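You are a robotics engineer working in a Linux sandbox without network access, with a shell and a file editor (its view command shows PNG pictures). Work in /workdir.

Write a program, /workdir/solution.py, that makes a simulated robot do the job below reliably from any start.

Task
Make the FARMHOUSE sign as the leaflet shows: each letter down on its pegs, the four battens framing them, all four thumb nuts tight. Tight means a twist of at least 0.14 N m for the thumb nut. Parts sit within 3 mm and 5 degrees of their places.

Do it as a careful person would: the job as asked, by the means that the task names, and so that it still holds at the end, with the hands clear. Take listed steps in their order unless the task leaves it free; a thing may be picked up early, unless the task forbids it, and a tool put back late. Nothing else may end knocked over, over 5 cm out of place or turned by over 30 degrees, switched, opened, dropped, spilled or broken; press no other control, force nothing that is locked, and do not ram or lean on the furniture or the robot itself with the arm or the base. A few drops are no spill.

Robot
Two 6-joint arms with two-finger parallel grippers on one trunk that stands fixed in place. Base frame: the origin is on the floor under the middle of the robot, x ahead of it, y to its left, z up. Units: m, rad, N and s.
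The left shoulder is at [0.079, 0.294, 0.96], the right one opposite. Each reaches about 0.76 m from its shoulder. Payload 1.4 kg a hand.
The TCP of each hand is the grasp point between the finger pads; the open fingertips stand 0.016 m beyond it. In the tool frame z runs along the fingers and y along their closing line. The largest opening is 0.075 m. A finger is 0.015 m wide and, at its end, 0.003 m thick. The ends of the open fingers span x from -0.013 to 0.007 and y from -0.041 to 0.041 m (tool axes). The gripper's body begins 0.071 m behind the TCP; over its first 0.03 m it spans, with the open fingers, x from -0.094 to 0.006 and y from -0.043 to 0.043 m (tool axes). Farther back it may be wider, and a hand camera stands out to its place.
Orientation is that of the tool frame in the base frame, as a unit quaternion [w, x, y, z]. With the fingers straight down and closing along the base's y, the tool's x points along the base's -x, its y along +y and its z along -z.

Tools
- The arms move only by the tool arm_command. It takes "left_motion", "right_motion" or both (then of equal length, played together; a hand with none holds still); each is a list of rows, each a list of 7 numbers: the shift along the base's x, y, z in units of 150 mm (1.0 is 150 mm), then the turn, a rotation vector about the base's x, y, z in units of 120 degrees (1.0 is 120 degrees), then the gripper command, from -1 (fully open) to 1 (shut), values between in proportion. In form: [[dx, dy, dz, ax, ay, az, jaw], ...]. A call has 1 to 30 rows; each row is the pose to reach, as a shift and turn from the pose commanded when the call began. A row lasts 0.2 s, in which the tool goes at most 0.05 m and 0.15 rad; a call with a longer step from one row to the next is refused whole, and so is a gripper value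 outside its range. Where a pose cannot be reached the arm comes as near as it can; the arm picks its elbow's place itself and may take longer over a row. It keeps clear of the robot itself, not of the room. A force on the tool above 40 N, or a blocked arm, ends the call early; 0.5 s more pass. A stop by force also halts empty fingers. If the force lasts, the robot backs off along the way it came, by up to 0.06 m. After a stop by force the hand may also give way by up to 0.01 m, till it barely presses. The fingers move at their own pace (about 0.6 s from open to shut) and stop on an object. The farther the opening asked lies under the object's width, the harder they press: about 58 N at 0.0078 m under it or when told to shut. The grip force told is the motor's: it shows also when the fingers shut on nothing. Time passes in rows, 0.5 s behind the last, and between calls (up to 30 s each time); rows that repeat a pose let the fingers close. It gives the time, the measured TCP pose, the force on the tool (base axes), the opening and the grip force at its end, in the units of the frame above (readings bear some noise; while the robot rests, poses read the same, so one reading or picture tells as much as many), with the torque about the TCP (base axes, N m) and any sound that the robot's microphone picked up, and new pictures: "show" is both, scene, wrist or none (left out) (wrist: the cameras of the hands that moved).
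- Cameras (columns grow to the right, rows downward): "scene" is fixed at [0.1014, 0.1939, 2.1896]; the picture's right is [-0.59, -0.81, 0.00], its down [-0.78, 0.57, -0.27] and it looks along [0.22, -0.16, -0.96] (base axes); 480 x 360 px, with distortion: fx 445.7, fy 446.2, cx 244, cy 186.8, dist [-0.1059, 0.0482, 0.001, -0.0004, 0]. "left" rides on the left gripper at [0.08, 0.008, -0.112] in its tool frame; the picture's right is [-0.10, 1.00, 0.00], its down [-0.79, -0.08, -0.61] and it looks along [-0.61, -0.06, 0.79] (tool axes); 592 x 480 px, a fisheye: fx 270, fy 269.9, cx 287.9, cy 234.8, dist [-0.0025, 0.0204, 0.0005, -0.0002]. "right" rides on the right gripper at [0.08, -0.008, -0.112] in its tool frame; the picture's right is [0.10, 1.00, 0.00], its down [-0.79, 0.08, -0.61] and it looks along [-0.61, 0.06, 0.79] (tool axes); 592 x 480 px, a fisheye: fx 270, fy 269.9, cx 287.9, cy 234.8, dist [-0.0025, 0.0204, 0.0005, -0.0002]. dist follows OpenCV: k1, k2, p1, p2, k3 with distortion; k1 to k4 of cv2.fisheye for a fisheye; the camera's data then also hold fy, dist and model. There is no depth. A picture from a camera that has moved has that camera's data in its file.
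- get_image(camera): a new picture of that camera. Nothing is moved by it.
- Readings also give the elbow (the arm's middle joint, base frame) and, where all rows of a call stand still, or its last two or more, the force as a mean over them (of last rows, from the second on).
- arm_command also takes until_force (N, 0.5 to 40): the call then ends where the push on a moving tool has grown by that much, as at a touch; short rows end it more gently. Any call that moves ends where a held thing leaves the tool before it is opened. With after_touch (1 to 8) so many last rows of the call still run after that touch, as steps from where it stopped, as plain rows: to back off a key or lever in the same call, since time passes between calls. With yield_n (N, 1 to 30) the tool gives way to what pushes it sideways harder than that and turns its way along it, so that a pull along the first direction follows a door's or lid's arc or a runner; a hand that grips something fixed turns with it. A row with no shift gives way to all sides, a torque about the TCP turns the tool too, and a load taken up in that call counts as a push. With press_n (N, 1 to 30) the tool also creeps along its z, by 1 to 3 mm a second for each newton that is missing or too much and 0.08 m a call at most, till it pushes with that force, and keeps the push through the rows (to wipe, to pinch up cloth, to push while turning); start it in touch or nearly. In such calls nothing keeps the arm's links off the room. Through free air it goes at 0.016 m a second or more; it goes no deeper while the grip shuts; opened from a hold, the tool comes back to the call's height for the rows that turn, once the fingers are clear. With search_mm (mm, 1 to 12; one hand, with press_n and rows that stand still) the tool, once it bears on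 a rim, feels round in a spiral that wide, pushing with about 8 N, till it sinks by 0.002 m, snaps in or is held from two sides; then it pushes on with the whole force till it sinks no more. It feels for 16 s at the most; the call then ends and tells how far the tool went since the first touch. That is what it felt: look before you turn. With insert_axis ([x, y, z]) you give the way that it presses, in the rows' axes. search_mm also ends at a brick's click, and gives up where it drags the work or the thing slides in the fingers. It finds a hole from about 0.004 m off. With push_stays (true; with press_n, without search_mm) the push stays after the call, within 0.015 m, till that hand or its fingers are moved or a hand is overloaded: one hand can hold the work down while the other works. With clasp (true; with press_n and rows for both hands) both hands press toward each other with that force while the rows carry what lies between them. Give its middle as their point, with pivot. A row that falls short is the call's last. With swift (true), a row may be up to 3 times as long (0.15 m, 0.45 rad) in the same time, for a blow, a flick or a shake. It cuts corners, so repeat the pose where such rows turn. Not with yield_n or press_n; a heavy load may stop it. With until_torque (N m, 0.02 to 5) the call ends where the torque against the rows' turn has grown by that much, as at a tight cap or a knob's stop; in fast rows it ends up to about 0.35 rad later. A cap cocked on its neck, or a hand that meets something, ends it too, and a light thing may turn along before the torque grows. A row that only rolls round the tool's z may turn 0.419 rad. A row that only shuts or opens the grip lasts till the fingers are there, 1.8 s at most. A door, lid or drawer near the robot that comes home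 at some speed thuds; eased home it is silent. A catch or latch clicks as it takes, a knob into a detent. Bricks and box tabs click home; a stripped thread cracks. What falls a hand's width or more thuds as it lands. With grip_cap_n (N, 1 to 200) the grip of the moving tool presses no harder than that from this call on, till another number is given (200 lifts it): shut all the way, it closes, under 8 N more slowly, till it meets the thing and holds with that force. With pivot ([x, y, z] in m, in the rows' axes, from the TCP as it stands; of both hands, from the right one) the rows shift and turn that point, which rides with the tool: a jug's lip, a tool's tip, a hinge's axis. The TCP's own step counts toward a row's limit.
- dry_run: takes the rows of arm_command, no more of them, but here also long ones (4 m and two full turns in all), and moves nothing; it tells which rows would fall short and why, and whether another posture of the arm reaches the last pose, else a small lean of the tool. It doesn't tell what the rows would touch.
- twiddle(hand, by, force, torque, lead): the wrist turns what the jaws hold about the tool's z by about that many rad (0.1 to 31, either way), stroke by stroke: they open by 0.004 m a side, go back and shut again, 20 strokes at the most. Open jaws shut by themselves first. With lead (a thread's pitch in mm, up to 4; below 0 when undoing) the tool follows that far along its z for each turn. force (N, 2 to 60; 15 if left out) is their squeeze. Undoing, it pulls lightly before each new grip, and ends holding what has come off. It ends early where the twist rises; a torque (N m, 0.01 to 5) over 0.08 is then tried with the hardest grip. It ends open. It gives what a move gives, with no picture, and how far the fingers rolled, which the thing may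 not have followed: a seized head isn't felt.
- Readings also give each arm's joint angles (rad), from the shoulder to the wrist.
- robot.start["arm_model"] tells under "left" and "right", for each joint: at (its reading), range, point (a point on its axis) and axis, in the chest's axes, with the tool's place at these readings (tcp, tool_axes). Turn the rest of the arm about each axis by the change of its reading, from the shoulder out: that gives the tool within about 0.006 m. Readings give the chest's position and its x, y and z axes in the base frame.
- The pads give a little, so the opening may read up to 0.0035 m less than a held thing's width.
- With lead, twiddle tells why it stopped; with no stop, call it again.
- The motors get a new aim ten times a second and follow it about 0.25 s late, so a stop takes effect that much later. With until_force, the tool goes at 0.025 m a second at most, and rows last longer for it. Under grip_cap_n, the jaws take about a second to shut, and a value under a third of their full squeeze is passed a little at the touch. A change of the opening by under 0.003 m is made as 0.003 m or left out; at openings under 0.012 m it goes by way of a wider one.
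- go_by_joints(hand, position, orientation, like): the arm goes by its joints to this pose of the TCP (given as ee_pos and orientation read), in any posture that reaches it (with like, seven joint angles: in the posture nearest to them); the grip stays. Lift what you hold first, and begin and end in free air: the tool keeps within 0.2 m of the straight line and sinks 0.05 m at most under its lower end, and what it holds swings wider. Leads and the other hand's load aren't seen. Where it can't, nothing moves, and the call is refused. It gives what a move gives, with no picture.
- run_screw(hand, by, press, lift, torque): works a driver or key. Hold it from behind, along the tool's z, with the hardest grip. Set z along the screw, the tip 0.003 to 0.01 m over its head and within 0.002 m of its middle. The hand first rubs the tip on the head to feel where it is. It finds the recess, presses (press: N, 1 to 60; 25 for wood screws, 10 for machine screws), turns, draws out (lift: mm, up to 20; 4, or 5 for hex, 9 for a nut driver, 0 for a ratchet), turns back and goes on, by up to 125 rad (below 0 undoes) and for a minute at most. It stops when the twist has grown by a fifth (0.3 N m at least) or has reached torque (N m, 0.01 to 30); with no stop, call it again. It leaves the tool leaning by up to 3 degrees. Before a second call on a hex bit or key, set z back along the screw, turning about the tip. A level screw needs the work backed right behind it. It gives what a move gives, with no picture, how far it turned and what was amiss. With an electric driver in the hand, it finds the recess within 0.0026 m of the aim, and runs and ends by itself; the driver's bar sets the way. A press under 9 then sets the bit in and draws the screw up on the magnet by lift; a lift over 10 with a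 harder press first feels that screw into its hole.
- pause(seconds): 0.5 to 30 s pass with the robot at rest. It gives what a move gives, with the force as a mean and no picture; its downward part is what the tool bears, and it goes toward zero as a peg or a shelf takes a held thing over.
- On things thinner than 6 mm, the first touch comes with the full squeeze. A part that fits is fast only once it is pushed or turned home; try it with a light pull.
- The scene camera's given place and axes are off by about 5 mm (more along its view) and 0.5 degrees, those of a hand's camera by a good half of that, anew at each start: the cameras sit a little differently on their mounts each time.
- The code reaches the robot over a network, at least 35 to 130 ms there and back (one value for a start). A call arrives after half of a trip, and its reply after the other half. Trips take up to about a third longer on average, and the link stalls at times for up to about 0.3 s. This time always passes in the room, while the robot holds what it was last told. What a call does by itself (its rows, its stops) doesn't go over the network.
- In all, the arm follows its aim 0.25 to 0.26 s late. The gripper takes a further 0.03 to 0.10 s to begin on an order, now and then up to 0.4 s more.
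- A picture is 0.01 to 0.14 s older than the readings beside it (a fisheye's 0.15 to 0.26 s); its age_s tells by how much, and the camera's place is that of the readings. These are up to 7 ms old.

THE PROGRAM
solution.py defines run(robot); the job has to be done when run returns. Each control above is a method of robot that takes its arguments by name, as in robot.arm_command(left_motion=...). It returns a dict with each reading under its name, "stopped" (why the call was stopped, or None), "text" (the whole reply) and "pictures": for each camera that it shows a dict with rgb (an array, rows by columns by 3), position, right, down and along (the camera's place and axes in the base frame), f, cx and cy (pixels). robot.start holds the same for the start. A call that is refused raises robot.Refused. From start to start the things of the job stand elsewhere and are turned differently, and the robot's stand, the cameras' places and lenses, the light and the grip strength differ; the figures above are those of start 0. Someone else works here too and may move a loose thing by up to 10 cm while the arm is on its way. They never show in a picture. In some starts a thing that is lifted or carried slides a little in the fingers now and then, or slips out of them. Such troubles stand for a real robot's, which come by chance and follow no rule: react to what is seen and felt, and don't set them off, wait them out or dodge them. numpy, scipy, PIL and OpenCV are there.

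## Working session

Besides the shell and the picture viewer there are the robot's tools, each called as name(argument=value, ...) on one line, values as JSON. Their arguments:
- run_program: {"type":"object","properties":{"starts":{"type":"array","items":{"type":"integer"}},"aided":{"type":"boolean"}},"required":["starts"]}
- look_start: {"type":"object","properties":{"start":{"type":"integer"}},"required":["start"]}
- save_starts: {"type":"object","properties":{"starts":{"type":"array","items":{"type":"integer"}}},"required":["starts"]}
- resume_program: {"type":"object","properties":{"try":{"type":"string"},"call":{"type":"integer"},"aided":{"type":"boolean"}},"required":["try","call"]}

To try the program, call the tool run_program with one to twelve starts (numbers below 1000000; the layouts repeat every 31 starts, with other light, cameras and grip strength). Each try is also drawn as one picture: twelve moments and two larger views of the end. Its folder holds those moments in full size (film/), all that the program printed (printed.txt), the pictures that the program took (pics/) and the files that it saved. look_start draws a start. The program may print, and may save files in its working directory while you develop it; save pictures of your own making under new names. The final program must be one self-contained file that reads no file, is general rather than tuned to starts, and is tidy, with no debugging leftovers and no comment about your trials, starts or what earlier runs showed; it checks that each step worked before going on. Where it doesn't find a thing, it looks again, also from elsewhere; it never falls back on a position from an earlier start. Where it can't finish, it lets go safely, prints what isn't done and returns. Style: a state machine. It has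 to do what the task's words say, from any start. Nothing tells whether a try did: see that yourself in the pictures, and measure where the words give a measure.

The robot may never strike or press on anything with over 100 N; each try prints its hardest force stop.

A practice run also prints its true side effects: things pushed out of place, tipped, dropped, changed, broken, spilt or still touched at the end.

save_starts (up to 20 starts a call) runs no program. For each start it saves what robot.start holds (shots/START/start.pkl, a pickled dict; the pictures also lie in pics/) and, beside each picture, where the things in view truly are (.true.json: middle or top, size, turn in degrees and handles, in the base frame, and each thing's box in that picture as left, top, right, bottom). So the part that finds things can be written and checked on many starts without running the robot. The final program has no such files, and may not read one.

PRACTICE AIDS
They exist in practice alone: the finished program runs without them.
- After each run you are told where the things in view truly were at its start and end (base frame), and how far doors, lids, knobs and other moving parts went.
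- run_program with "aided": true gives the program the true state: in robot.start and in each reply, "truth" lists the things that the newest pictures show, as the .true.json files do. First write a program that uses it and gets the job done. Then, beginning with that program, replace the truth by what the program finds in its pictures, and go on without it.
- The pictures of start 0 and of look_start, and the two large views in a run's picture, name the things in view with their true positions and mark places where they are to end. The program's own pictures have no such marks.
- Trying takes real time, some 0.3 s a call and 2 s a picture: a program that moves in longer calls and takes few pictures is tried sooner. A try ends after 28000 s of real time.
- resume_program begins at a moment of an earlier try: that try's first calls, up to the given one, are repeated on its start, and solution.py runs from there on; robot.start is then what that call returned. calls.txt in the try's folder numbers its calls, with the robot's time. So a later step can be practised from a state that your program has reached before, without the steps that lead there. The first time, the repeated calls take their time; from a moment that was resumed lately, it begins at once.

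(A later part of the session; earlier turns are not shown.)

```bash
cd /workdir; cat src/p8*.py
```

```text
# ---------------------------------------------------------------- the job

ENGAGE = {"letter": PEG_HEIGHT, "short batten": STUD_HEIGHT, "long batten": STUD_HEIGHT - LONG.height / 2,
          "nut": STUD_HEIGHT - LONG.height}
TOLERANCE = 1.1 * MM
MOST_FAILURES, MOST_TROUBLES = 12, 90
STROKE_OPENING = NUT.WIDTH + 16 * MM
LOOSE_TURNS, TWIST = 4.2, 0.27


class Job:
    """The state machine: each state is a method that returns the next one."""

    def __init__(self, robot):
        self.robot = robot
        self.cell = Cell(robot)
        self.body, self.table, self.planner = self.cell.body, self.cell.table, self.cell.planner
        self.plan = self.pull = None
        self.attempts, self.pinned, self.grasps = 0, set(), {}
        self.aims, self.origins = {}, {}
        self.troubles = self.surveys = 0

    def run(self, state):
        while state:
            try:
                state = state()
            except (Trouble, self.robot.Refused) as trouble:
                print(f"{state.__name__}: {trouble}")
                self.troubles += 1
                state = self.recover if self.troubles < MOST_TROUBLES + 10 else None

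    def wake(self):
        """Finds the board with each hand's camera."""
        for arm in self.cell.arms:
            self.body.take_command(arm)
            for x, y in ((0.33, 0.15), (0.4, 0.1), (0.28, 0.1)):
                if self.cell.see(arm).tied:
                    break
                self.cell.travel({arm: inverse(self.cell.calibration.board)
                                  @ frame(pointing(0), (x, -y * arm.outward, 0.97))})
            else:
                print("The board is not in sight.")
                return self.finish
        return self.calibrate

    def calibrate(self):
        """Looks at the board in several postures, which tells how far each arm's readings are off."""
        for arm in self.cell.arms:
            side = arm.outward
            for x, distance, yaw in ((0.18, 0.28, 0), (0.2, 0.22, 55), (0.12, 0.2, -30), (0.18, 0.2, 90)):
                self.cell.look_at(arm, (side * x, -0.01, 0), distance, (90 + side * yaw) * DEG)
        return self.survey

    def survey(self):
        """Looks over the table until no part is missing, each time from other places."""
        aside = 0.045 * unit(spiral(self.surveys))
        self.surveys += 1
        for spots, wanted in ((SURVEY[:6], self.table.parts), (SURVEY[6:], self.table.open_parts())):
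            for arm in self.cell.arms[::-1]:
                for x, y in spots:
                    spot = aside + (arm.outward * x, y, MAT_Z)
                    view = any(part.pose is None for part in wanted) and self.cell.look_at(arm, spot, 0.22)
                    if view:
                        self.table.search(view, spot, 0.14)
        for part in self.table.open_parts():
            part.failures += 3 * (part.pose is None)
        return self.choose

    def seek(self):
        """Looks for the missing parts where they were last seen, then everywhere."""
        for part in self.table.missing():
            for distance, yaw in ((0.26, None), (0.22, 30 * DEG), (0.22, 150 * DEG)):
                if part.pose is None and part.last_seen is not None:
                    spot = np.r_[part.last_seen[:2], MAT_Z]
                    arm = min(self.cell.arms, key=lambda arm: -arm.outward * spot[0])
                    view = self.cell.look_at(arm, spot, distance, yaw)
                    for floor in (MAT_Z, 8 * MM):
                        if view and part.pose is None:
                            self.table.search(view, spot, 0.15, floor)
            part.last_seen = None
        return self.survey if any(part.pose is None for part in self.table.open_parts()) else self.choose

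    def choose(self):
        """Picks the next part of the present step and plans its way."""
        parts = self.table.open_parts()
        if self.troubles > MOST_TROUBLES or any(part.failures > MOST_FAILURES for part in parts):
            return self.finish
        if not parts:
            return self.tighten
        known = [part for part in parts if part.pose is not None]
        if len(known) < len(parts):
            return self.seek
        for part in known:
            part.pose = resting(part.shape, part.pose)
        if known[0].shape is NUT:
            return self.choose_nut
        known.sort(key=lambda part: part.pose[1, 3] if part.shape is LONG else abs(PLACES[part.shape][0][0, 3]))
        for part in known:
            self.plan = self.planner.direct(part, part.pose)
            if self.plan and self.plan.cost < 2 + part.failures:
                return self.vet
        self.plan = min(filter(None, map(self.planner.plan, known)), key=lambda plan: plan.cost, default=None)
        return self.vet if self.plan else self.doubt

    def doubt(self):
        """Has the parts for which no way was found sought and measured anew."""
        for part in self.table.open_parts():
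            part.failures += 3
            part.forget()
        return self.choose

    def choose_nut(self):
        """Picks the nut that lies nearest to a free stud, and plans its way once it is known how it lies."""
        def distance(part):
            return min(norm(place[:2, 3] - part.pose[:2, 3]) for place in self.table.free_places(NUT))

        part = min(self.table.open_parts(), key=lambda part: distance(part) + 0.05 * part.failures)
        self.plan = Plan(part, {}, part.pose, None, 0)
        self.pull = self.planner.pull(part)
        if self.pull:
            return self.drag
        if not part.inspected:
            return self.inspect
        self.plan = self.planner.plan(part)
        if not self.plan:
            part.failures += 2
            part.forget()
        return self.vet if self.plan else self.choose

    def drag(self):
        """Draws a nut that lies out of reach nearer, with a finger hooked over its far edge."""
        part = self.plan.part
        arm, tool, way = self.pull
        planned = part.pose[:3, 3]
        self.cell.travel({arm: shift(z=HOVER) @ tool})
        self.body.jaws({arm: 0.0})
        view = self.cell.locate(part, [arm])[arm]
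        miss = (resting(NUT, part.pose, view.eye)[:3, 3] - planned) * [1, 1, 0]
        if norm(miss) > 12 * MM:
            raise Trouble("the thumb nut lies otherwise than planned")
        aim = shift(*miss) @ tool @ view.to_arm
        self.body.settle({arm: shift(z=12 * MM) @ aim}, 3 * MM)
        self.body.move({arm: shift(z=-2 * MM) @ aim}, 0.004, free=False)
        self.body.draw(arm, way, -3 * UP)
        self.body.move({arm: shift(z=HOVER + 10 * MM) @ arm.tool}, 0.01, free=False)
        part.pose = shift(*(0.7 * way)) @ part.pose
        part.failures += 1
        part.forget()
        return self.choose

    def inspect(self):
        """Looks at a nut from several sides till it is plain which way up it lies."""
        part, sights, total, clearest = self.plan.part, [], 0, (0, None)
        for _ in range(4):
            arm, tool = self.planner.side_view(part, sights) or (None, None)
            if arm is None:
                break
            self.cell.travel({arm: tool})
            self.body.jaws({arm: STROKE_OPENING})
            view = self.cell.see(arm)
            sights.append(unit(view.eye - part.pose[:3, 3]))
            fits = fit_nut_all_ways(view, part.pose[:3, 3], self.table.solids(but=part))
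            closeness = max(fit.closeness for fit in fits)
            if closeness > 0.5:
                axes = np.array([fit.pose[:3, 2] for fit in fits])
                likeness = np.array([nut_likeness(view, fit) for fit in fits])
                end_on = abs(axes[likeness.argmax()] @ sights[-1]) > 0.8
                weight = ramp(closeness, 0.5, 0.75) ** 2 * (0.1 if end_on else 1)
                total = total + weight * (likeness + 0.08 * axes @ part.laid_axis)
                clearest = max(clearest, (weight, fits), key=lambda pair: pair[0])
                if total.max() > total[axes @ axes[total.argmax()] < np.cos(45 * DEG)].max() + 0.15:
                    break
            elif not clearest[1] and len(sights) > 1:
                raise Lost(part)
        if clearest[1]:
            part.pose = resting(NUT, clearest[1][total.argmax()].pose)
        part.inspected = True
        return self.choose

    def vet(self):
        """Has the robot confirm that it can take the plan's poses."""
        plan = self.plan
        for arm, hold in plan.holds.items():
            for tool in (plan.part.pose @ hold.coming, plan.goal @ hold.tool):
                if not self.body.allows(arm, tool) or not self.body.allows(arm, shift(z=HOVER) @ tool):
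                    return self.choose
        return self.approach

    def approach(self):
        """Brings the open hands over the part and measures it from there."""
        part, holds = self.plan.part, self.plan.holds
        planned = part.pose
        self.cell.travel({arm: shift(z=HOVER) @ planned @ hold.coming for arm, hold in holds.items()})
        self.body.jaws({arm: hold.opening for arm, hold in holds.items()})
        for height in (19 * MM, 0):
            views = self.cell.locate(part, holds, just_seen=part.shape is NUT and not height)
            if part.shape is NUT:
                part.pose = frame(planned[:3, :3], part.pose[:3, 3])
            for arm, hold in holds.items():
                if height:
                    self.cell.check_neighbours(views[arm], part)
                change = six(inverse(planned @ hold.coming) @ part.pose @ hold.coming)
                if norm(change[:3]) > 12 * MM or norm(change[3:]) > 10 * DEG:
                    raise Trouble(f"the {part.shape.name} lies otherwise than planned")
            self.aims = {arm: shift(z=height) @ part.pose @ hold.coming @ views[arm].to_arm for arm, hold in holds.items()}
            self.body.settle(self.aims, 2.5 * MM + height / 4)
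        return self.grip

    def grip(self):
        """Shuts the fingers, lifts the part a little and measures how it sits in them."""
        part, holds = self.plan.part, self.plan.holds
        pressed = {arm: shift(z=-2 * MM) @ self.aims[arm] for arm, hold in holds.items() if hold.pressed}
        if pressed:
            self.body.move(pressed, 0.003, push=-3 * UP)
        aims = self.aims | {arm: shift(z=arm.tool[2, 3] - aim[2, 3]) @ aim for arm, aim in pressed.items()}
        misses = {arm: six(inverse(aims[arm]) @ arm.tool) * [1, 0, 1, 0, 1, 0] for arm in holds}
        self.origins = self.aims
        self.body.jaws(dict.fromkeys(holds, 0.0))
        if any(abs(arm.opening - hold.width) > 8 * MM for arm, hold in holds.items()):
            raise Trouble(f"the fingers missed the {part.shape.name}")
        self.cell.load = part
        self.cell.held = {arm: inverse(hold.tool @ small(misses[arm])) for arm, hold in holds.items()}
        self.body.move({arm: shift(z=25 * MM) @ arm.tool for arm in holds}, 0.01, free=False)
        self.attempts, self.pinned = 0, set()
        return self.carry

    def sight_load(self):
        """Measures the held part, and keeps for each arm the tool's pose in that part's frame."""
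        cell = self.cell
        views = cell.locate(cell.load, list(cell.held), IN_HAND)
        self.grasps = {arm: inverse(cell.held[arm]) @ view.to_arm for arm, view in views.items()}

    def tools_for(self, pose):
        return {arm: pose @ grasp for arm, grasp in self.grasps.items()}

    def carry(self):
        """Takes the part over its goal."""
        plan = self.plan
        self.sight_load()
        if any(np.isinf(self.planner.put_cost(arm, plan.part, plan.goal, inverse(grasp), arm.opening - 3 * MM, 1.5 * GIVE))
               for arm, grasp in self.cell.held.items()):
            raise Trouble(f"the {plan.part.shape.name} sits otherwise in the fingers than planned")
        self.take_over(shift(z=10 * MM + (0 if plan.place is None else ENGAGE[plan.part.shape.kind])) @ plan.goal)
        return self.lay_down if plan.place is None else self.align

    def take_over(self, above):
        if len(self.grasps) == 1:
            self.cell.travel(self.tools_for(above))
            return
        height = STUD_HEIGHT + 18 * MM + LONG.height / 2
        for pose in (self.cell.load.pose, above):
            self.body.move(self.tools_for(shift(z=height - pose[2, 3]) @ pose), 0.012, free=False)

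    def lay_down(self):
        """Sets the part down at its stop on the mat."""
        for height, push in ((6 * MM, None), (0, -1.5 * UP)):
            self.sight_load()
            self.body.move(self.tools_for(shift(z=height) @ self.plan.goal), 0.005, free=False, push=push)
        return self.release

    def holes(self, pose):
        """The lower ends of the held part's holes at a pose."""
        shape = self.plan.part.shape
        return apply(pose, at_height(shape.holes, 0 if shape is LONG else -shape.height / 2))

    def align(self):
        """Steers the holes over their pegs or studs, just above the tips. A nut that did not come up is on its stud."""
        part = self.plan.part
        stray = 0.4 * MM * np.clip(self.attempts - 1, 0, 3) if part.shape is NUT else 1.2 * MM * (self.attempts > 0)
        tips = shift(*(stray * unit(spiral(self.attempts)) + UP * ENGAGE[part.shape.kind])) @ self.plan.goal
        for step in range(6):
            self.sight_load()
            miss = part.pose[:3, 3] - tips[:3, 3]
            if part.shape is NUT and self.attempts and not step and miss[2] < 0.5 * MM and norm(miss[:2]) < 4 * MM:
                self.pinned = set(self.grasps)
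                break
            steer = self.steer_one if len(self.grasps) == 1 else self.steer_two
            if steer(tips, TOLERANCE + 0.25 * MM * max(step - 1, 0)):
                break
        else:
            self.sight_load()
        return self.engage if part.shape is NUT else self.insert

    def steer_one(self, tips, tolerance):
        """Corrects one hand so that its shoulder alone will lower the holes onto the tips; True if they are there."""
        (arm,), pose = self.grasps, self.plan.part.pose
        holes = self.holes(pose)
        rates = arm.rates(holes.mean(0))
        slope = rates[:3, 1] / rates[2, 1]
        errors = self.holes(tips) - holes
        height = -errors[:, 2].mean()
        misses = (errors + slope * height)[:, :2]
        worst = norm(misses, axis=1).max()
        if not 1.5 * MM < height < 7 * MM or worst > 5 * MM or np.ptp(errors[:, 2]) > 2.5 * MM:
            self.body.move(self.tools_for(shift(*(slope * 4 * MM)) @ tips), 0.003)
        elif worst > tolerance:
            wanted = np.r_[misses.mean(0), wrap(yaw_of(tips) - yaw_of(pose))]
            rates = np.r_[rates[:2] - np.outer(slope[:2], rates[2]), rates[5:]]
            self.body.follow({arm: [arm.joints + np.r_[0, 0, 0, np.linalg.solve(rates[:, 3:], 0.8 * wanted)]]})
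        else:
            return True
        return False

    def steer_two(self, tips, tolerance):
        """Corrects the hands whose end of a long batten is not on its stud yet; True if those ends are over the tips."""
        pose = self.plan.part.pose
        errors = self.holes(shift(z=4 * MM) @ tips) - self.holes(pose)
        loose = {arm: errors[self.cell.end_of(arm, pose)] for arm in self.grasps if arm not in self.pinned}
        if all(norm(error[:2]) < tolerance and abs(error[2]) < 2.5 * MM for error in loose.values()):
            return True
        self.body.move({arm: shift(*error) @ arm.tool for arm, error in loose.items()}, 0.003, free=False)
        return False

    def press_on(self, arms, beyond=0.0):
        """Lowers the holes onto the tips and presses lightly; gives the tools' poses for holes at the tips."""
        over = self.tools_for(shift(z=ENGAGE[self.plan.part.shape.kind]) @ self.plan.goal)
        paths = {}
        for arm in arms:
            drop = min(over[arm][2, 3] - arm.tool[2, 3], -0.5 * MM) - beyond
            rate = arm.rates(self.holes(self.plan.part.pose).mean(0))[2, 1]
            paths[arm] = (list(np.linspace(arm.joints, arm.joints + np.eye(6)[1] * drop / rate, 4)[1:])
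                          if len(over) == 1 else arm.line(arm.tool, shift(z=drop) @ arm.tool, 0.002))
        self.body.follow(paths, push=-5 * UP)
        return over

    def insert(self):
        """Presses the holes onto their pins, stirring where they stand on the tips."""
        loose = [arm for arm in self.grasps if arm not in self.pinned]
        over = self.press_on(loose)
        for force in (0, 1.5, 2.2):
            if force:
                self.body.stir(loose, force, 0.12 * force * (len(over) == 1))
            self.pinned |= {arm for arm in loose if arm.tool[2, 3] < over[arm][2, 3] - 4.5 * MM}
            loose = [arm for arm in loose if arm not in self.pinned]
            if not loose:
                return self.seat
        return self.retry

    def seat(self):
        """Pushes the part down along its pins, and eases it where it catches."""
        home = self.tools_for(self.plan.goal)
        high = list(home)
        for force in (0, 2, 3.2):
            if force:
                self.body.move({arm: shift(z=2 * MM) @ arm.tool for arm in high}, 0.003, push=-2.5 * UP)
                self.body.stir(high, force, 0)
            self.body.move({arm: home[arm] for arm in high}, 0.004, push=-5 * UP)
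            high = [arm for arm, tool in home.items() if arm.tool[2, 3] > tool[2, 3] + 4 * MM]
            if not high:
                return self.release
        self.pinned = set()
        return self.retry

    def engage(self):
        """Sets the nut over its stud. Where it comes to stand on the tip, that tells how it sits in the fingers."""
        cell, part = self.cell, self.plan.part
        (arm,) = self.grasps
        self.press_on([arm], 2 * MM)
        for force in (0, 1.5):
            if force:
                self.body.stir([arm], force, 0)
            view = cell.locate(part, [arm], IN_HAND)[arm]
            if not view.tied:
                raise Trouble("the board does not show where it should be")
            miss = part.pose[:3, 3] - self.plan.place[:3, 3]
            if miss[2] < ENGAGE["nut"] - 2.5 * MM or self.pinned:
                self.grasps = {arm: inverse(cell.held[arm]) @ view.to_arm}
                return self.start_thread if norm(miss[:2]) < 4 * MM or self.pinned else self.retry
        if miss[2] > ENGAGE["nut"] - 0.8 * MM:
            sight = part.pose[:3, 3] - view.eye
            depth = max(ENGAGE["nut"] - miss[2], -8 * MM)
            cell.held[arm] = inverse(view.tool) @ shift(*(sight * depth / sight[2])) @ part.pose
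        return self.retry

    def start_thread(self):
        """Gives the nut a first turn under a light push."""
        cell, plan = self.cell, self.plan
        (arm, grasp), = self.grasps.items()
        path = self.planner.swing(arm, plan.place, grasp, arm.tool[2, 3] - 3 * MM, NUT_YAW)
        self.body.follow({arm: path[::-1]}, free=False)
        self.body.relax([arm])
        plan.part.pose = plan.part.place = plan.place
        cell.held, cell.load = {}, None
        return self.run_down

    def strokes(self, arm, part, turns, squeeze):
        """Turns a nut stroke by stroke, with a grip so light that it slips once the nut is seated."""
        path = self.planner.stroke(arm, part.place)
        for _ in range(max(round(turns * 2 * np.pi / max(path[-1][5] - path[0][5], 1)), 1)):
            self.body.stroke(arm, path, STROKE_OPENING, squeeze)
            if arm.opening < NUT.WIDTH - 5 * MM:
                raise Lost(part)
        self.body.jaws({arm: STROKE_OPENING})
        return path

    def run_down(self):
        """Runs the nut down to just above the batten, so that the frame stays level for the other nuts."""
        (arm,) = self.grasps
        self.strokes(arm, self.plan.part, LOOSE_TURNS, 15)
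        self.body.move({arm: shift(z=HOVER) @ arm.tool}, 0.01)
        self.cell.calibration.loosen_board(1 * MM)
        return self.choose

    def tighten(self):
        """Runs the next nut home and tightens it; each is gone over again once the others are tight."""
        loose = [part for part in self.table.parts if part.shape is NUT and part.rounds < 2 and part.failures <= MOST_FAILURES]
        if not loose:
            return self.finish
        part = min(loose, key=lambda part: (part.rounds, part.place[0, 3] * (-1) ** part.rounds))
        self.plan = Plan(part, {}, part.place, part.place, 0)
        arm = max(self.cell.arms, key=lambda arm: arm.outward * part.place[0, 3])
        path = self.planner.stroke(arm, part.place)
        start = arm.tool_at(path[:5][-1 if part.rounds else 0])
        self.cell.travel({arm: shift(z=HOVER) @ start})
        self.body.jaws({arm: STROKE_OPENING})
        self.body.move({arm: start @ self.cell.see(arm).to_arm}, 0.007)
        for turns in (0, 0.7, 1.3) if part.rounds else (1.9, 0.7, 1.3, 2):
            if turns:
                self.body.follow({arm: path[:1]}, free=False)
                path = self.strokes(arm, part, turns, 25)
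                self.body.follow({arm: path[:5]}, free=False)
            if self.wrench(arm, part.place, max(-arm.twist, 0.11) + TWIST):
                part.rounds += 1
                break
        else:
            part.failures += 3
        self.body.move({arm: shift(z=HOVER) @ arm.tool}, 0.01)
        self.cell.calibration.loosen_board(1 * MM)
        return self.tighten

    def wrench(self, arm, place, twist):
        """Turns a nut on with the hardest grip, in small steps; True if the wrist comes to bear that twist."""
        self.body.jaws({arm: 0.0})
        start, step = arm.q[5], 0.035
        while arm.twist < twist and start - arm.q[5] < 1.1 and step < 0.3:
            before = arm.q[5]
            turning = np.linalg.solve(arm.rates(place[:3, 3]), [0, 0, 0, 0, 0, -step])
            self.body.send({arm: [arm.command + turning] * 2})
            step = 0.035 + (before - arm.q[5]) * (1.5 if arm.twist < twist - TWIST / 2 else 0.6)
        reached = arm.twist >= twist
        self.body.relax([arm])
        self.body.jaws({arm: STROKE_OPENING})
        return reached

    def retry(self):
        """Lifts the holes that have not gone on back over the tips."""
        over = self.tools_for(shift(z=ENGAGE[self.plan.part.shape.kind] + 9 * MM) @ self.plan.goal)
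        self.body.move({arm: tool for arm, tool in over.items() if arm not in self.pinned}, 0.005, free=False)
        self.attempts += 1
        if self.attempts > 7:
            raise Trouble(f"the {self.plan.part.shape.name} does not go onto its pins")
        return self.align

    def release(self):
        """Lets go and draws the hands up."""
        cell, arms = self.cell, list(self.cell.held)
        self.body.relax(arms)
        self.body.jaws({arm: min(arm.opening + 8 * MM, FULL_OPENING) for arm in arms})
        cell.load.pose = self.plan.goal
        cell.load, cell.held = None, {}
        self.body.move({arm: shift(z=HOVER) @ arm.tool for arm in arms}, 0.01)
        return self.check

    def check(self):
        """Measures where the part has come to lie."""
        part, goal = self.plan.part, self.plan.goal
        part.failures += self.plan.place is None
        if part.shape is NUT:
            part.pose, part.inspected, part.laid_axis = resting(NUT, goal), False, goal[:3, 2]
            return self.choose
        on_studs = self.plan.place is not None and isinstance(part.shape, Batten)
        self.cell.locate(part, self.plan.holds, ON_STUDS if on_studs else LYING)
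        self.cell.calibration.loosen_board(0.5 * MM)
        if self.plan.place is not None:
            if norm((self.holes(part.pose) - self.holes(goal)) * [1, 1, 0.6], axis=1).max() > (2.5 + on_studs) * MM:
                raise Trouble(f"the {part.shape.name} is not down on its place")
            part.pose, part.place = goal, self.plan.place
        return self.choose

    def recover(self):
        """Frees the hands after a step that did not work."""
        cell = self.cell
        if self.plan:
            self.plan.part.failures += 1
            self.planner.tried += [(arm.side, aim) for arm, aim in self.aims.items()]
        self.aims = {}
        if cell.held and min(arm.opening for arm in cell.held) > 8 * MM:
            return self.put_back if self.origins else self.set_down
        return self.let_go

    def put_back(self):
        """Takes a part that is still in the fingers back to where it was picked up."""
        origins, self.origins = self.origins, {}
        self.body.move({arm: shift(z=HOVER) @ arm.tool for arm in origins}, 0.01, free=False)
        if len(origins) == 1:
            self.cell.travel({arm: shift(z=20 * MM) @ tool for arm, tool in origins.items()})
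        else:
            self.body.move({arm: shift(z=HOVER + 20 * MM) @ tool for arm, tool in origins.items()}, free=False)
        self.body.move({arm: shift(z=-2 * MM) @ tool for arm, tool in origins.items()}, 0.004, free=False)
        return self.let_go

    def set_down(self):
        """Lowers a part that cannot be taken back onto whatever lies under it."""
        cell = self.cell
        held, cell.held = cell.held, {}
        drop = MAT_Z - min(apply(arm.tool @ grasp, cell.load.shape.rim)[:, 2].min() for arm, grasp in held.items())
        self.body.move({arm: shift(z=drop) @ arm.tool for arm in held}, 0.005, free=False)
        return self.let_go

    def let_go(self):
        """Opens the fingers and draws the hands up; what they held has to be found again."""
        cell = self.cell
        busy = [arm for arm in cell.arms if arm not in cell.parked]
        if cell.load:
            cell.load.pose = frame(at=np.mean([arm.tool[:3, 3] for arm in busy], 0))
            cell.load.forget()
        cell.load, cell.held = None, {}
        for arm in busy:
            if arm.jaw > 0.9:
                self.body.relax([arm])
                self.body.jaws({arm: min(arm.opening + 10 * MM, FULL_OPENING)})
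        for arm in busy:
            if arm.tool[2, 3] < 60 * MM:
                self.body.move({arm: shift(z=HOVER) @ arm.tool})
        return self.choose

    def finish(self):
        """Clears the hands and tells what is not done."""
        for arm in self.cell.arms:
            self.cell.park(arm)
        left = [part.shape.name for part in self.table.parts if part.place is None or part.shape is NUT and not part.rounds]
        print("Not done: " + ", ".join(left) if left else "The sign is finished.")
        return None


def run(robot):
    job = Job(robot)
    job.run(job.wake)
```

```bash
cd /workdir; cat dev/harness.py dev/ed.py dev/lb1.py dev/nh6.py dev/sm.py dev/show.py dev/j1.py
```

```text
"""dev wrapper: logs, checkpoints, resume"""
import sys,os,io,traceback,copyreg
import dv
from dv import *
from rec import Rec
class Pk(pickle.Pickler):
    def persistent_id(s,o):
        if isinstance(o,Rec): return 'robot'
        if isinstance(o,Shape): return 'shape:'+o.name
        if isinstance(o,np.ndarray) and o.shape==(4,4):
            for sh,ps in PLACES.items():
                for i,p in enumerate(ps):
                    if p is o: return 'place:%s:%d'%(sh.name,i)
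SH={s.name:s for s in list(PLACES)+[BOARD,MAT,PIN,STUD]}
def dumps(o): f=io.BytesIO();Pk(f).dump(o);return f.getvalue()
def loads(b,robot=None):
    class Un(pickle.Unpickler):
        def persistent_load(s,i):
            if i=='robot': return robot
            a=i.split(':');return SH[a[1]] if a[0]=='shape' else PLACES[SH[a[1]]][int(a[2])]
    return Un(io.BytesIO(b)).load()
LOG=[];ST=['',None]
def note(*a):
    open('trace.txt','a').write(' '.join(str(x) for x in a)+'\n')
def mm(v,d=1): return '('+','.join('%.*f'%(d,x*1000) for x in np.ravel(v))+')'
def install(R):
    see0=Cell.see;meas0=Cell.measure;fb0=dv.fit_board;last={}
    def fb(*a,**k): last['f']=fb0(*a,**k);return last['f']
    dv.fit_board=fb
    def see(s,arm,*a,**k):
        before=arm.tool;v=see0(s,arm,*a,**k);f=last['f'];v.n=R.n
        LOG.append(dict(n=R.n,state=ST[0],side=arm.side,tool=v.tool,model=before,mount=arm.mount,gains=arm.gains,opening=arm.opening,q=arm.q,cmd=arm.command,board=s.calibration.board,tied=v.tied,fits=[],solids=[(a.name,b) for a,b in s.table.solids()]))
        note('  see',R.n,arm.side[0],'%.2f/%d'%(f.share,f.count),mm(f.pose[:3,3]-before[:3,3]),'o%.1f'%(arm.opening*1e3));return v
    def meas(s,view,part,pose,*a,**k):
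        f=meas0(s,view,part,pose,*a,**k);LOG[-1]['fits'].append((part.shape.name,pose,f and f.pose));j=ST[1]
        if j.plan and part is j.plan.part:
            if f is None: note('    fit',part.shape.name,'none')
            else:
                ref=j.plan.goal if ST[0] in('align','check','insert','lay_down','engage') else pose
                h=at_height(part.shape.holes,-part.shape.height/2);h=h[norm(apply(ref,h)-view.tool[:3,3],axis=1)<.25]
                note('    fit',part.shape.name,'%.2f/%d'%(f.share,f.count),*[mm(x) for x in apply(f.pose,h)-apply(ref,h)],'tilt%.1f'%(tilt_of(f.pose)/DEG))
        return f
    fo0=Body.follow
    def fo(s,paths,*a,**k):
        try: fo0(s,paths,*a,**k)
        finally:
            if ST[0] in('insert','lay_down','engage','start_thread','drag','seat','tighten'): note('    move',R.n,*[mm(arm.tool[:3,3]-arm.tool_at(p[-1])[:3,3])+' F'+str(R.last[arm.side+'_force']) for arm,p in paths.items()])
    Body.follow=fo
    Cell.see=see;Cell.measure=meas
    import nh4;nh4.logways()
def find_checkpoint(robot,at):
    C=pickle.load(open('/workdir/runs/%s/ck.pkl'%at[0],'rb'));return at[1],C[at[1]][2],C[at[1]][3]
def main(robot,stop=None,first=None,hook=None,at=None):
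    R=Rec(robot);R.last=robot.start;install(R);CK={}
    if robot.start['t']>0:
        n,name,b=find_checkpoint(robot,at);job=loads(b,R);R.last=r0=R.pause(seconds=.5);R.n=n+1;state=getattr(job,first or name);print('resumed',n,name)
    else: job=Job(R);state=job.wake
    ST[1]=job;t0=time.time();dv.print=lambda *a:note('PRINT',*a)
    def wrapstate(name):
        f=getattr(Job,name)
        def g(s):
            ST[0]=name;r=R.last;CK[R.n]=(r['t'],list(r['left_joint angles'])+list(r['right_joint angles']),name,dumps(s))
            pl=s.plan;extra=''
            if name=='approach': extra='%s %s cost%.1f at%s yaw%.0f tilt%.0f '%(pl.part.shape.name,'stop' if pl.place is None else '',pl.cost,mm(pl.part.pose[:3,3],0),yaw_of(pl.part.pose)/DEG,tilt_of(pl.part.pose)/DEG)+' '.join('%s w%.0f o%.0f p%.0f l%.0f'%(a.side,h.width*1e3,h.opening*1e3,np.arcsin((pl.part.pose@h.coming)[2,0])/-DEG,np.arcsin((pl.part.pose@h.coming)[2,1])/DEG) for a,h in pl.holds.items())+(' to%s tilt%.0f'%(mm(pl.goal[:3,3],0),tilt_of(pl.goal)/DEG) if pl.place is None else '')
            note(name,R.n,'t%.0f'%r['t'],'rt%.0f'%(time.time()-t0),extra)
            if name=='choose': flush()
            if stop and stop(s,name): return None
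            try: return f(s)
            except Exception as e: note('!!',type(e).__name__,e,R.n);raise
        g.__name__=name;setattr(Job,name,g)
    def flush():
        pickle.dump(CK,open('ck.pkl','wb'));pickle.dump((LOG,R.calls),open('log.pkl','wb'))
    for name in dv.STATES if hasattr(dv,'STATES') else [k for k,f in vars(Job).items() if callable(f) and f.__code__.co_argcount==1 and not k.startswith('_') and 'return self.' in (__import__('inspect').getsource(f)) or k=='finish']: wrapstate(name)
    try:
        if hook: hook(job,R)
        else: job.run(getattr(job,state.__name__))
    finally:
        r=R.last;CK[R.n]=(r['t'],list(r['left_joint angles'])+list(r['right_joint angles']),'choose',dumps(job));flush()
        note('end',R.n,'board',job.cell.calibration.state[:4])
def sub(p,*pairs):
    import glob
    p=glob.glob('/workdir/src/'+p+'*')[0];s=open(p).read()
    for a,b in zip(pairs[::2],pairs[1::2]):
        if isinstance(a,tuple):
            assert s.count(a[0])==1,(p,a,s.count(a[0]));i=s.index(a[0]);j=s.index(a[1],i) if a[1] else len(s);s=s[:i]+b+s[j:]
        else:
            assert s.count(a)==1,(p,a,s.count(a));s=s.replace(a,b)
    open(p,'w').write(s)
from show import *
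from harness import loads
run=sys.argv[1];d,L,C=load(run);CK=pickle.load(open(d+'/ck.pkl','rb'));a,b=int(sys.argv[2]),int(sys.argv[3])
k=max(c for c in CK if c<=a);j=loads(CK[k][3])
for s in 'left','right':
    arm=j.body.arms[s];print(s,'play',mm(arm.play[1],0),mm(arm.play[-1],0));last=None
    for n,e in L.items():
        if a<=n<=b and e['side']==s:
            f=e['fits'][-1][2] if e['fits'] else None
            h=''
            if f is not None:
                hs=apply(f,at_height(LONG.holes,0));h=hs[norm(hs-e['tool'][:3,3],axis=1).argmin()];h=mm(h-min(STUDS,key=lambda x:norm(x-h))-UP*STUD_HEIGHT)
            print(n,e['state'][:5],'%-20s'%h,'lead %-28s'%mm(e['cmd']-e['q'],0),'dq %-26s'%(mm(e['q']-last,0) if last is not None else mm(e['q']/1e3/DEG,0)),C[n-1][1] if 0 else '');last=e['q']
from dv import *
import dv
from harness import note,mm
def hook(job,R):
    job.wake();job.calibrate()
    def op(s):
        ps=[p for p in s.parts if p.shape is NUT and p.place is None and p.failures<9]
        far=[p for p in ps if p.pose is not None and min(norm(a.offset(p.pose[:3,3])) for a in job.cell.arms)>.655]
        if sys._getframe(1).f_code.co_name=='choose_nut':
            note('  nuts',*['%s r%.3f f%d'%(mm(p.pose[:3,3],0),min(norm(a.offset(p.pose[:3,3])) for a in job.cell.arms),p.failures) for p in ps])
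            return far or ps
        return ps
    Table.open_parts=op
    d0=Body.draw
    def draw(s,arm,way,push):
        a=arm.tool;d0(s,arm,way,push);note('    drew',R.n,mm(way),mm(arm.tool[:3,3]-a[:3,3]),R.last[arm.side+'_force'])
    Body.draw=draw
    job.survey()
    dv.LOOSE_TURNS=0.5
    def tighten(s): return None
    Job.tighten=tighten
    job.run(job.choose)
import sys,glob,re
for f in sorted(glob.glob('/workdir/runs/'+sys.argv[1]+'*/trace.txt')):
    print('==',f.split('/')[3]);line='';st=''
    for l in open(f):
        w=l.split()
        if l.startswith('approach'):
            if line: print(line)
            line=' '.join(w[1:2]+w[4:])+' |' if '-v' in sys.argv else w[1]+' '+l[l.index(w[3])+len(w[3]):l.index('cost')].strip()+' |';st=''
        elif l.startswith('!!'): line+=' ['+' '.join(w[1:])+']'
        elif l.startswith('PRINT'): 
            if ':' not in w[1]: line+=' <'+' '.join(w[1:])[:80]+'>'
        elif not l.startswith(' '):
            st=w[0]
            if st not in('grip','carry','release','check','choose','insert','seat'): line+=' '+{'align':'a','retry':'R'}.get(st,st)+(w[1] if st in('seek','survey','end') else '')
            if st=='finish': line+=' '+w[2]+' '+w[3]
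        elif w[0]=='see' and st in('align',): line+='.'
    print(line)
from dv import *
from harness import SH,mm
def load(run):
    d=sorted(glob.glob('/workdir/runs/'+run+'*'))[0];L,C=pickle.load(open(d+'/log.pkl','rb'));return d,{e['n']:e for e in L},{c[0]:c for c in C}
def view(run,n,cache={}):
    if run not in cache:
        d,L,C=load(run);fs=sorted(f for f in glob.glob(d+'/pics/*.png') if not os.path.basename(f).startswith('000'));fs.sort(key=lambda f:int(os.path.basename(f).split('_')[0]))
        ns=[k for k,c in sorted(C.items()) if c[1]=='get_image'];cache[run]=(d,L,dict(zip(ns,fs[-len(ns):])))
    d,L,F=cache[run];e=L[n];c=loadpic(F[n]);v=View(c,e['tool'],e['mount'],e['opening'],np.ones(3) if e['gains'] is None else e['gains']);return v,e
import os
def overlay(run,n,s=3,size=(480,400),at=(0,0,0.0),dots=True,g=0.7):
    v,e=view(run,n);it=[]
    for name,p0,p in e['fits'][-1:] if dots==1 else e['fits'] if dots else []:
        sh=SH[name];P=p if p is not None else p0
        ed=v.visible_edges(sh.close_edges,P);it.append((apply(P,ed[:,:3]),(0,255,0) if p is not None else (255,0,0)))
    im=draw(v,it,s,(apply(v.tool,np.array(at)),size) if size else None,g);cv2.putText(im,str(n),(5,20),0,.7,(255,255,0),2);return im
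if __name__=='__main__':
    ims=[];s=3;size=(480,400);dots=1;run=None;at=(0,0,0.);cols=4;g=.7
    for a in sys.argv[1:]:
        if '=' in a: exec(a)
        elif '_' in a: run=a
        else: ims.append(overlay(run,int(a),s,size,at,dots,g))
    save('o',tile(ims,min(cols,len(ims))))
from dv import *
from harness import loads,mm
def job(run,n=None):
    d=sorted(glob.glob('/workdir/runs/'+run+'*'))[0];C=pickle.load(open(d+'/ck.pkl','rb'));n=n or max(C);return loads(C[n][3])
if __name__=='__main__':
  for r in('019_start0','019_start2','019_start8','019_start3','019_start5'):
    j=job(r);print(r)
    for p in j.table.open_parts():
        print(' ',p.shape.name,p.pose is not None and (mm(p.pose[:3,3]),yaw_of(p.pose)/DEG,tilt_of(p.pose)/DEG),p.failures)
        if p.pose is None: continue
        pk=list(j.planner.picks(p,p.pose));print('   picks',[[(a.side[0],len(o),round(o[0][0],1),round(o[0][1].lean/DEG)) for a,o in x.items()] for x in pk])
        for x in pk[:1]:
            for goal,pl in j.planner.goals(p.shape):
                print('   put',mm(goal[:3,3]),[(a.side[0],min(j.planner.put_cost(a,p,goal,h.tool,h.width) for c,h in o),min(pose_cost(a,goal@h.tool) for c,h in o)) for a,o in x.items()])
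    print('  nuts',[mm(p.pose[:3,3],0) for p in j.table.parts if p.shape is NUT and p.pose is not None])
```

```bash
cd /workdir; python3 dev/sm.py 030 | cut -c1-420 | awk 'length>60 || /^==/' | head -120
```

```text
== 030_start64
410 long batten | a.... R a........ choose_nut inspect choose_nut vet choose_nut vet choose_nut vet choose_nut vet choose_nut vet choose_nut vet choose_nut vet choose_nut vet choose_nut vet choose_nut vet choose_nut vet choose_nut vet
480 thumb nut | a.. engage start_thread run_down choose_nut inspect choose_nut vet
519 thumb nut stop | lay_down choose_nut inspect choose_nut vet
550 thumb nut stop | lay_down choose_nut inspect choose_nut vet
576 thumb nut | a... engage start_thread run_down choose_nut inspect choose_nut vet
617 thumb nut stop | lay_down choose_nut inspect choose_nut vet
647 thumb nut | a...... engage start_thread run_down choose_nut drag [Trouble the thumb nut lies otherwise than planned 689] recover let_go choose_nut drag seek699 choose_nut inspect choose_nut vet
708 thumb nut stop | lay_down choose_nut inspect choose_nut vet
734 thumb nut | a... engage start_thread run_down tighten tighten tighten tighten [Trouble the move ended early: out of reach 830] recover let_go tighten tighten tighten tighten tighten tighten finish t1455 rt3561 <The sign is finished.> end897
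== 030_start65
468 long batten | [Trouble the fingers missed the long batten 480] recover let_go vet
494 long batten | [Trouble the move ended early: stopped in row 1 (left hand): the force on the tool passed its limit at 40 N (the readings are from after the stop); the commanded pose is now the measured one 506] recover let_go vet
524 long batten | [Trouble the long batten lies otherwise than planned 531] recover let_go vet
601 long batten | [Trouble the long batten lies otherwise than planned 606] recover let_go vet
616 long batten | a.............. R a............ choose_nut inspect choose_nut vet
689 thumb nut | a.. engage start_thread run_down [Trouble the move ended early: out of reach 711] recover let_go choose_nut inspect choose_nut vet
729 thumb nut | a.... engage start_thread run_down choose_nut inspect choose_nut vet
769 thumb nut | a.... engage start_thread run_down choose_nut inspect choose_nut vet
810 thumb nut stop | lay_down choose_nut inspect choose_nut vet
835 thumb nut | a.. engage start_thread run_down tighten [Trouble the move ended early: out of reach 912] recover let_go tighten tighten tighten tighten tighten tighten tighten tighten tighten finish t1768 rt4528 <The sign is finished.> end1037
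== 030_start67
173 A | a. [Lost the A does not show where it should be 184] recover put_back let_go seek190 vet
479 long batten | a.............. R a.............. R a.............. R a.............. R a.............. R a.............. R a.......... R a...... R [Trouble the long batten does not go onto its pins 674] recover put_back let_go seek683 survey691 vet
710 long batten | [Trouble the long batten sits otherwise in the fingers than planned 725] recover put_back let_go seek734 doubt seek738 doubt seek740 doubt seek742 doubt finish t951 rt2620 <Not done: long batten, thumb nut, thumb nut, thumb nut, thumb nut> end745
== 030_start71
452 long batten | [Trouble the move ended early: stopped in row 1 (left hand): the force on the tool passed its limit at 40 N (the readings are from after the stop); the commanded pose is now the measured one 465] recover let_go vet
483 long batten | a........ doubt seek518 doubt seek521 doubt seek523 doubt seek525 doubt finish t734 rt1665 <Not done: long batten, thumb nut, thumb nut, thumb nut, thumb nut> end528
== 030_start74
257 A | [Trouble the move ended early: out of reach 258] recover let_go vet
463 long batten | a.... R a........ R a.... R a........ R a........ R a............ R a.... R a...... R [Trouble the long batten does not go onto its pins 598] recover put_back let_go seek607 vet
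620 long batten | [Trouble the fingers missed the long batten 632] recover let_go vet
646 long batten | [Lost the long batten does not show where it should be 649] recover let_go seek651 vet
664 long batten | a.......... R a...... R a.... R a............ R a............ R a........ R a.............. R a........ R [Trouble the long batten does not go onto its pins 832] recover put_back let_go seek841 doubt seek845 doubt seek847 doubt finish t1055 rt2929 <Not done: long batten, thumb nut, thumb nut, thumb nut, thumb nut> end850
== 030_start75
112 O | [Lost the O does not show where it should be 115] recover let_go seek116 vet
428 long batten | [Lost the long batten does not show where it should be 437] recover let_go seek439 vet
534 thumb nut | a.. engage start_thread run_down choose_nut inspect choose_nut vet
569 thumb nut | a... engage start_thread run_down choose_nut inspect choose_nut vet
614 thumb nut stop | lay_down choose_nut inspect choose_nut vet
643 thumb nut | a..... engage start_thread run_down choose_nut drag seek687 choose_nut inspect choose_nut vet
700 thumb nut stop | lay_down choose_nut inspect choose_nut vet
726 thumb nut | a... engage start_thread run_down tighten tighten [Trouble the move ended early: stopped in row 21 (left hand): the held thing left the tool; the commanded pose is now the measured one 799] recover let_go tighten [Trouble the move ended early: stopped in row 21 (left hand): the held thing left the tool; the commanded pose is now the measured one 810] recover let_go tighten [Trouble the move ended earl
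== 030_start76
435 long batten | a........ R a.............. R a.. R a........ choose_nut inspect choose_nut vet
524 thumb nut | a... engage start_thread run_down choose_nut inspect choose_nut vet
562 thumb nut | a... engage start_thread run_down choose_nut inspect choose_nut vet
602 thumb nut stop | lay_down choose_nut inspect choose_nut vet
628 thumb nut | a.. engage start_thread run_down choose_nut inspect choose_nut vet
667 thumb nut stop | lay_down choose_nut inspect choose_nut vet
701 thumb nut stop | lay_down choose_nut inspect choose_nut vet
728 thumb nut | a.. engage start_thread run_down tighten tighten tighten tighten tighten tighten tighten tighten tighten finish t1383 rt3704 <The sign is finished.> end871
== 030_start79
385 short batten | a... R a.... R a...... R a...... R a.. R a.... R a... R a... R [Trouble the short batten does not go onto its pins 483] recover put_back let_go seek489 vet
686 thumb nut stop | lay_down choose_nut inspect choose_nut vet
718 thumb nut | a.. engage start_thread run_down choose_nut inspect choose_nut vet
757 thumb nut | a... engage start_thread run_down choose_nut inspect choose_nut vet
798 thumb nut stop | lay_down choose_nut inspect choose_nut vet choose_nut vet
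840 thumb nut stop | lay_down choose_nut inspect choose_nut vet
868 thumb nut stop | lay_down choose_nut inspect choose_nut vet
894 thumb nut | a.. engage start_thread run_down choose_nut inspect choose_nut vet
931 thumb nut | a..... engage start_thread run_down tighten tighten tighten tighten tighten tighten tighten tighten tighten finish t1798 rt4753 <The sign is finished.> end1086
== 030_start82
167 A | [Trouble the move ended early: stopped in row 19 (left hand): the held thing left the tool; the commanded pose is now the measured one 178] recover let_go seek180 vet
277 E | a....... R a....... [Trouble the E is not down on its place 327] recover let_go vet
439 short batten | [Trouble the fingers missed the short batten 449] recover let_go vet
566 long batten | [Trouble the fingers missed the long batten 578] recover let_go vet
592 long batten | [Lost the long batten does not show where it should be 596] recover let_go seek598 vet
609 long batten | [Trouble the long batten lies otherwise than planned 616] recover let_go vet
626 long batten | a........ R a...... choose_nut inspect choose_nut vet
695 thumb nut | a..... engage start_thread run_down choose_nut inspect choose_nut vet
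748 thumb nut | a... engage start_thread run_down choose_nut inspect choose_nut vet
790 thumb nut stop | lay_down choose_nut inspect choose_nut vet
816 thumb nut | a...... engage start_thread run_down choose_nut inspect choose_nut seek857 choose_nut inspect choose_nut vet
866 thumb nut stop | lay_down choose_nut inspect choose_nut vet
894 thumb nut | a...... engage start_thread run_down tighten tighten tighten [Trouble the move ended early: stopped in row 1 (right hand): the held thing left the tool; the commanded pose is now the measured one 987] recover let_go tighten [Trouble the move ended early: stopped in row 25 (right hand): the held thing left the tool; the commanded pose is now the measured one 998] recover let_go tighten [Trouble the mov
1211 thumb nut stop | [Lost the thumb nut does not show where it should be 1214] recover let_go seek1215 survey1221 choose_nut inspect [Lost the thumb nut does not show where it should be 1265] recover let_go seek1266 survey1273 choose_nut inspect choose_nut vet
1307 thumb nut stop | [Lost the thumb nut does not show where it should be 1310] recover let_go finish t2168 rt5163 <Not done: thumb nut> end1312
== 030_start85
115 O | a... [Lost the O does not show where it should be 131] recover put_back let_go seek137 vet
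430 long batten | [Trouble the fingers missed the long batten 442] recover let_go vet
456 long batten | a........ R a........ R a........ R a............ vet
551 long batten | [Lost the long batten does not show where it should be 554] recover let_go seek556 vet
571 long batten | a.............. R a.............. R a.............. R a.......... [Lost the long batten does not show where it should be 673] recover put_back let_go seek682 vet
698 long batten | a.............. choose_nut inspect choose_nut vet
750 thumb nut | a.. engage R a... engage R a.. engage R a... engage R a... engage R a.... engage R a.. engage R a.. engage R [Trouble the thumb nut does not go onto its pins 835] recover put_back let_go seek841 choose_nut inspect choose_nut vet
851 thumb nut | a.. engage start_thread run_down choose_nut inspect choose_nut seek888 choose_nut inspect choose_nut vet
900 thumb nut | a.... engage start_thread run_down choose_nut drag seek941 choose_nut drag seek950 choose_nut inspect choose_nut vet
962 thumb nut stop | lay_down choose_nut inspect choose_nut vet
989 thumb nut stop | lay_down choose_nut inspect choose_nut vet
1016 thumb nut | a.. engage start_thread run_down choose_nut inspect choose_nut vet
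1053 thumb nut | a... engage start_thread run_down tighten tighten tighten tighten [Lost the thumb nut does not show where it should be 1175] recover let_go seek1178 survey1185 choose_nut inspect choose_nut seek1207 choose_nut inspect choose_nut seek1222 survey1228 choose_nut inspect [Lost the thumb nut does not show where it should be 1254] recover let_go seek1255 survey1262 choose_nut inspect choose_nut seek1278 ch
1316 thumb nut stop | [Trouble the fingers missed the thumb nut 1324] recover let_go finish t2232 rt5849 <Not done: thumb nut> end1328
== 030_start88
200 A | [Trouble the move ended early: stopped in row 11 (left hand): the held thing left the tool; the commanded pose is now the measured one 211] recover let_go seek213 vet
423 long batten | a.............. R a.............. R a.............. R a.............. R a.............. R a.............. R a.............. R a.............. R [Trouble the long batten does not go onto its pins 632] recover put_back let_go seek641 survey648 vet
683 long batten | [Lost the long batten does not show where it should be 698] recover put_back let_go seek707 vet
718 long batten | [Lost the long batten does not show where it should be 722] recover let_go seek724 survey733 seek781 survey781 seek831 survey831 vet
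852 long batten | a.............. R a.............. R a.............. R a.............. R a.............. R a.............. R a.............. R a.............. R [Trouble the long batten does not go onto its pins 1061] recover put_back let_go seek1070 vet
1082 long batten | [Lost the long batten does not show where it should be 1087] recover let_go seek1089 vet
1100 long batten | a.............. R a.............. R a.............. R a.............. R a.......... doubt seek1234 survey1243 finish t1700 rt4714 <Not done: long batten, thumb nut, thumb nut, thumb nut, thumb nut> end1291
== 030_start89
396 long batten | a.............. R a...... R a.......... R a.......... choose_nut inspect choose_nut vet
501 thumb nut | a.... engage start_thread run_down choose_nut inspect choose_nut vet
542 thumb nut | a.. engage start_thread run_down choose_nut inspect choose_nut vet
579 thumb nut stop | lay_down choose_nut inspect choose_nut vet
613 thumb nut stop | lay_down choose_nut inspect choose_nut vet
639 thumb nut | a... engage start_thread run_down choose_nut inspect choose_nut vet
681 thumb nut stop | lay_down choose_nut inspect choose_nut vet choose_nut vet choose_nut vet choose_nut vet choose_nut vet choose_nut vet choose_nut vet choose_nut vet choose_nut vet choose_nut vet choose_nut vet choose_nut vet choose_nut vet choose_nut vet choose_nut vet choose_nut vet choose_nut vet choose_nut vet choose_nut vet choose_nut vet choose_nut vet choose_nut vet choose_nut vet choose_nut vet choose_nut 
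743 thumb nut stop | lay_down choose_nut inspect choose_nut vet
771 thumb nut | a... engage start_thread run_down tighten tighten tighten tighten tighten tighten tighten tighten tighten finish t1449 rt3592 <The sign is finished.> end916
```

```bash
cd /workdir; for s in 64 65 67 71 74 75 76 79 82 85 88 89; do echo == $s; grep "^approach.*long" runs/030_start$s/trace.txt | cut -d' ' -f2,7-; done
```

```text
== 64
363  cost0.1 at(-11,107,-1) yaw-0 tilt0 left w20 o36 p10 l0 right w20 o36 p10 l-0
410  cost1.1 at(-40,158,-1) yaw-3 tilt0 left w20 o36 p10 l6 right w20 o36 p10 l-6
== 65
468  cost2.6 at(-77,157,-1) yaw1 tilt0 left w20 o36 p10 l18 right w20 o36 p10 l-18
494  cost2.9 at(-75,157,-1) yaw0 tilt0 left w20 o36 p10 l18 right w20 o36 p28 l-18
524  cost7.0 at(73,215,-9) yaw-0 tilt0 left w20 o36 p26 l30 right w20 o36 p-0 l-30
541  cost7.9 at(84,217,-9) yaw-1 tilt0 left w20 o36 p34 l30 right w20 o36 p0 l-30
601  cost3.2 at(-61,166,-1) yaw1 tilt0 left w20 o36 p19 l18 right w20 o36 p19 l-18
616  cost2.9 at(-75,165,1) yaw-0 tilt6 left w20 o36 p19 l18 right w20 o36 p19 l-18
== 67
402  cost2.4 at(-9,107,-1) yaw0 tilt0 left w20 o36 p10 l18 right w20 o36 p10 l-18
479  cost7.1 at(15,153,-1) yaw0 tilt0 left w20 o36 p9 l24 right w20 o36 p27 l-24
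710  cost9.5 at(5,165,-1) yaw0 tilt0 left w20 o36 p-0 l30 right w20 o36 p34 l-30
== 71
452  cost5.5 at(11,157,-1) yaw-0 tilt0 left w20 o36 p27 l24 right w20 o36 p9 l-24
483  cost6.1 at(13,158,-1) yaw-0 tilt0 left w20 o36 p18 l24 right w20 o36 p9 l-24
== 74
408  cost0.8 at(-8,105,-1) yaw-0 tilt0 left w20 o36 p30 l0 right w20 o36 p10 l-0
463  cost2.1 at(15,154,-1) yaw0 tilt0 left w20 o36 p29 l12 right w20 o36 p10 l-12
620  cost2.5 at(16,159,-1) yaw-0 tilt0 left w20 o36 p10 l18 right w20 o36 p-0 l-18
646  cost2.6 at(14,157,-1) yaw-0 tilt0 left w20 o36 p29 l12 right w20 o36 p-0 l-12
664  cost2.9 at(14,173,-1) yaw-0 tilt0 left w20 o36 p19 l18 right w20 o36 p10 l-18
== 75
428  cost4.0 at(5,157,-1) yaw-1 tilt0 left w20 o36 p38 l18 right w20 o36 p0 l-18
451  cost4.0 at(11,155,-1) yaw-0 tilt0 left w20 o36 p38 l18 right w20 o36 p-0 l-18
492  cost7.3 at(-27,204,-9) yaw0 tilt0 left w20 o36 p26 l30 right w20 o36 p-0 l-30
== 76
398  cost0.1 at(-9,108,-1) yaw0 tilt0 left w20 o36 p10 l-0 right w20 o36 p10 l0
435  cost1.0 at(-55,153,-1) yaw1 tilt0 left w20 o36 p10 l6 right w20 o36 p10 l-6
== 79
562  cost1.1 at(-7,107,-1) yaw0 tilt0 left w20 o36 p10 l6 right w20 o36 p10 l-6
643  cost2.5 at(5,154,-1) yaw-0 tilt0 left w20 o36 p10 l18 right w20 o36 p10 l-18
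== 82
523  cost1.2 at(-11,107,-1) yaw-0 tilt0 left w20 o36 p10 l6 right w20 o36 p10 l-6
566  cost2.8 at(16,157,-1) yaw0 tilt0 left w20 o36 p10 l18 right w20 o36 p0 l-18
592  cost3.3 at(11,158,-1) yaw-0 tilt5 left w20 o31 p20 l17 right w20 o36 p9 l-17
609  cost3.9 at(-4,171,-1) yaw1 tilt0 left w20 o36 p19 l18 right w20 o36 p10 l-18
626  cost4.0 at(11,169,-1) yaw2 tilt0 left w20 o36 p28 l18 right w20 o36 p0 l-18
== 85
430  cost5.4 at(-11,104,-1) yaw1 tilt0 left w20 o36 p0 l30 right w20 o36 p-0 l-30
456  cost5.8 at(-10,102,-1) yaw1 tilt0 left w20 o36 p9 l30 right w20 o36 p-0 l-30
551  cost4.3 at(-61,120,-1) yaw2 tilt0 left w20 o36 p10 l18 right w20 o36 p28 l-18
571  cost5.8 at(-68,140,-1) yaw1 tilt0 left w20 o36 p9 l24 right w20 o36 p27 l-24
698  cost6.4 at(-69,144,-1) yaw1 tilt0 left w20 o36 p9 l24 right w20 o36 p36 l-24
== 88
423  cost0.3 at(-6,107,-1) yaw0 tilt0 left w20 o36 p20 l-0 right w20 o36 p10 l0
683  cost0.5 at(-12,106,-1) yaw-1 tilt0 left w20 o36 p40 l-0 right w20 o36 p10 l0
718  cost0.4 at(9,107,-1) yaw0 tilt0 left w20 o36 p30 l0 right w20 o36 p-0 l-0
852  cost1.5 at(11,157,-1) yaw-0 tilt0 left w20 o36 p40 l6 right w20 o36 p0 l-6
1082  cost1.6 at(33,158,-1) yaw-0 tilt0 left w20 o36 p40 l6 right w20 o36 p-0 l-6
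1100  cost1.6 at(8,159,-1) yaw-1 tilt0 left w20 o36 p20 l12 right w20 o36 p10 l-12
== 89
353  cost0.9 at(-13,104,-1) yaw0 tilt0 left w20 o36 p10 l6 right w20 o36 p10 l-6
396  cost2.2 at(12,154,-1) yaw0 tilt0 left w20 o36 p29 l12 right w20 o36 p10 l-12
```

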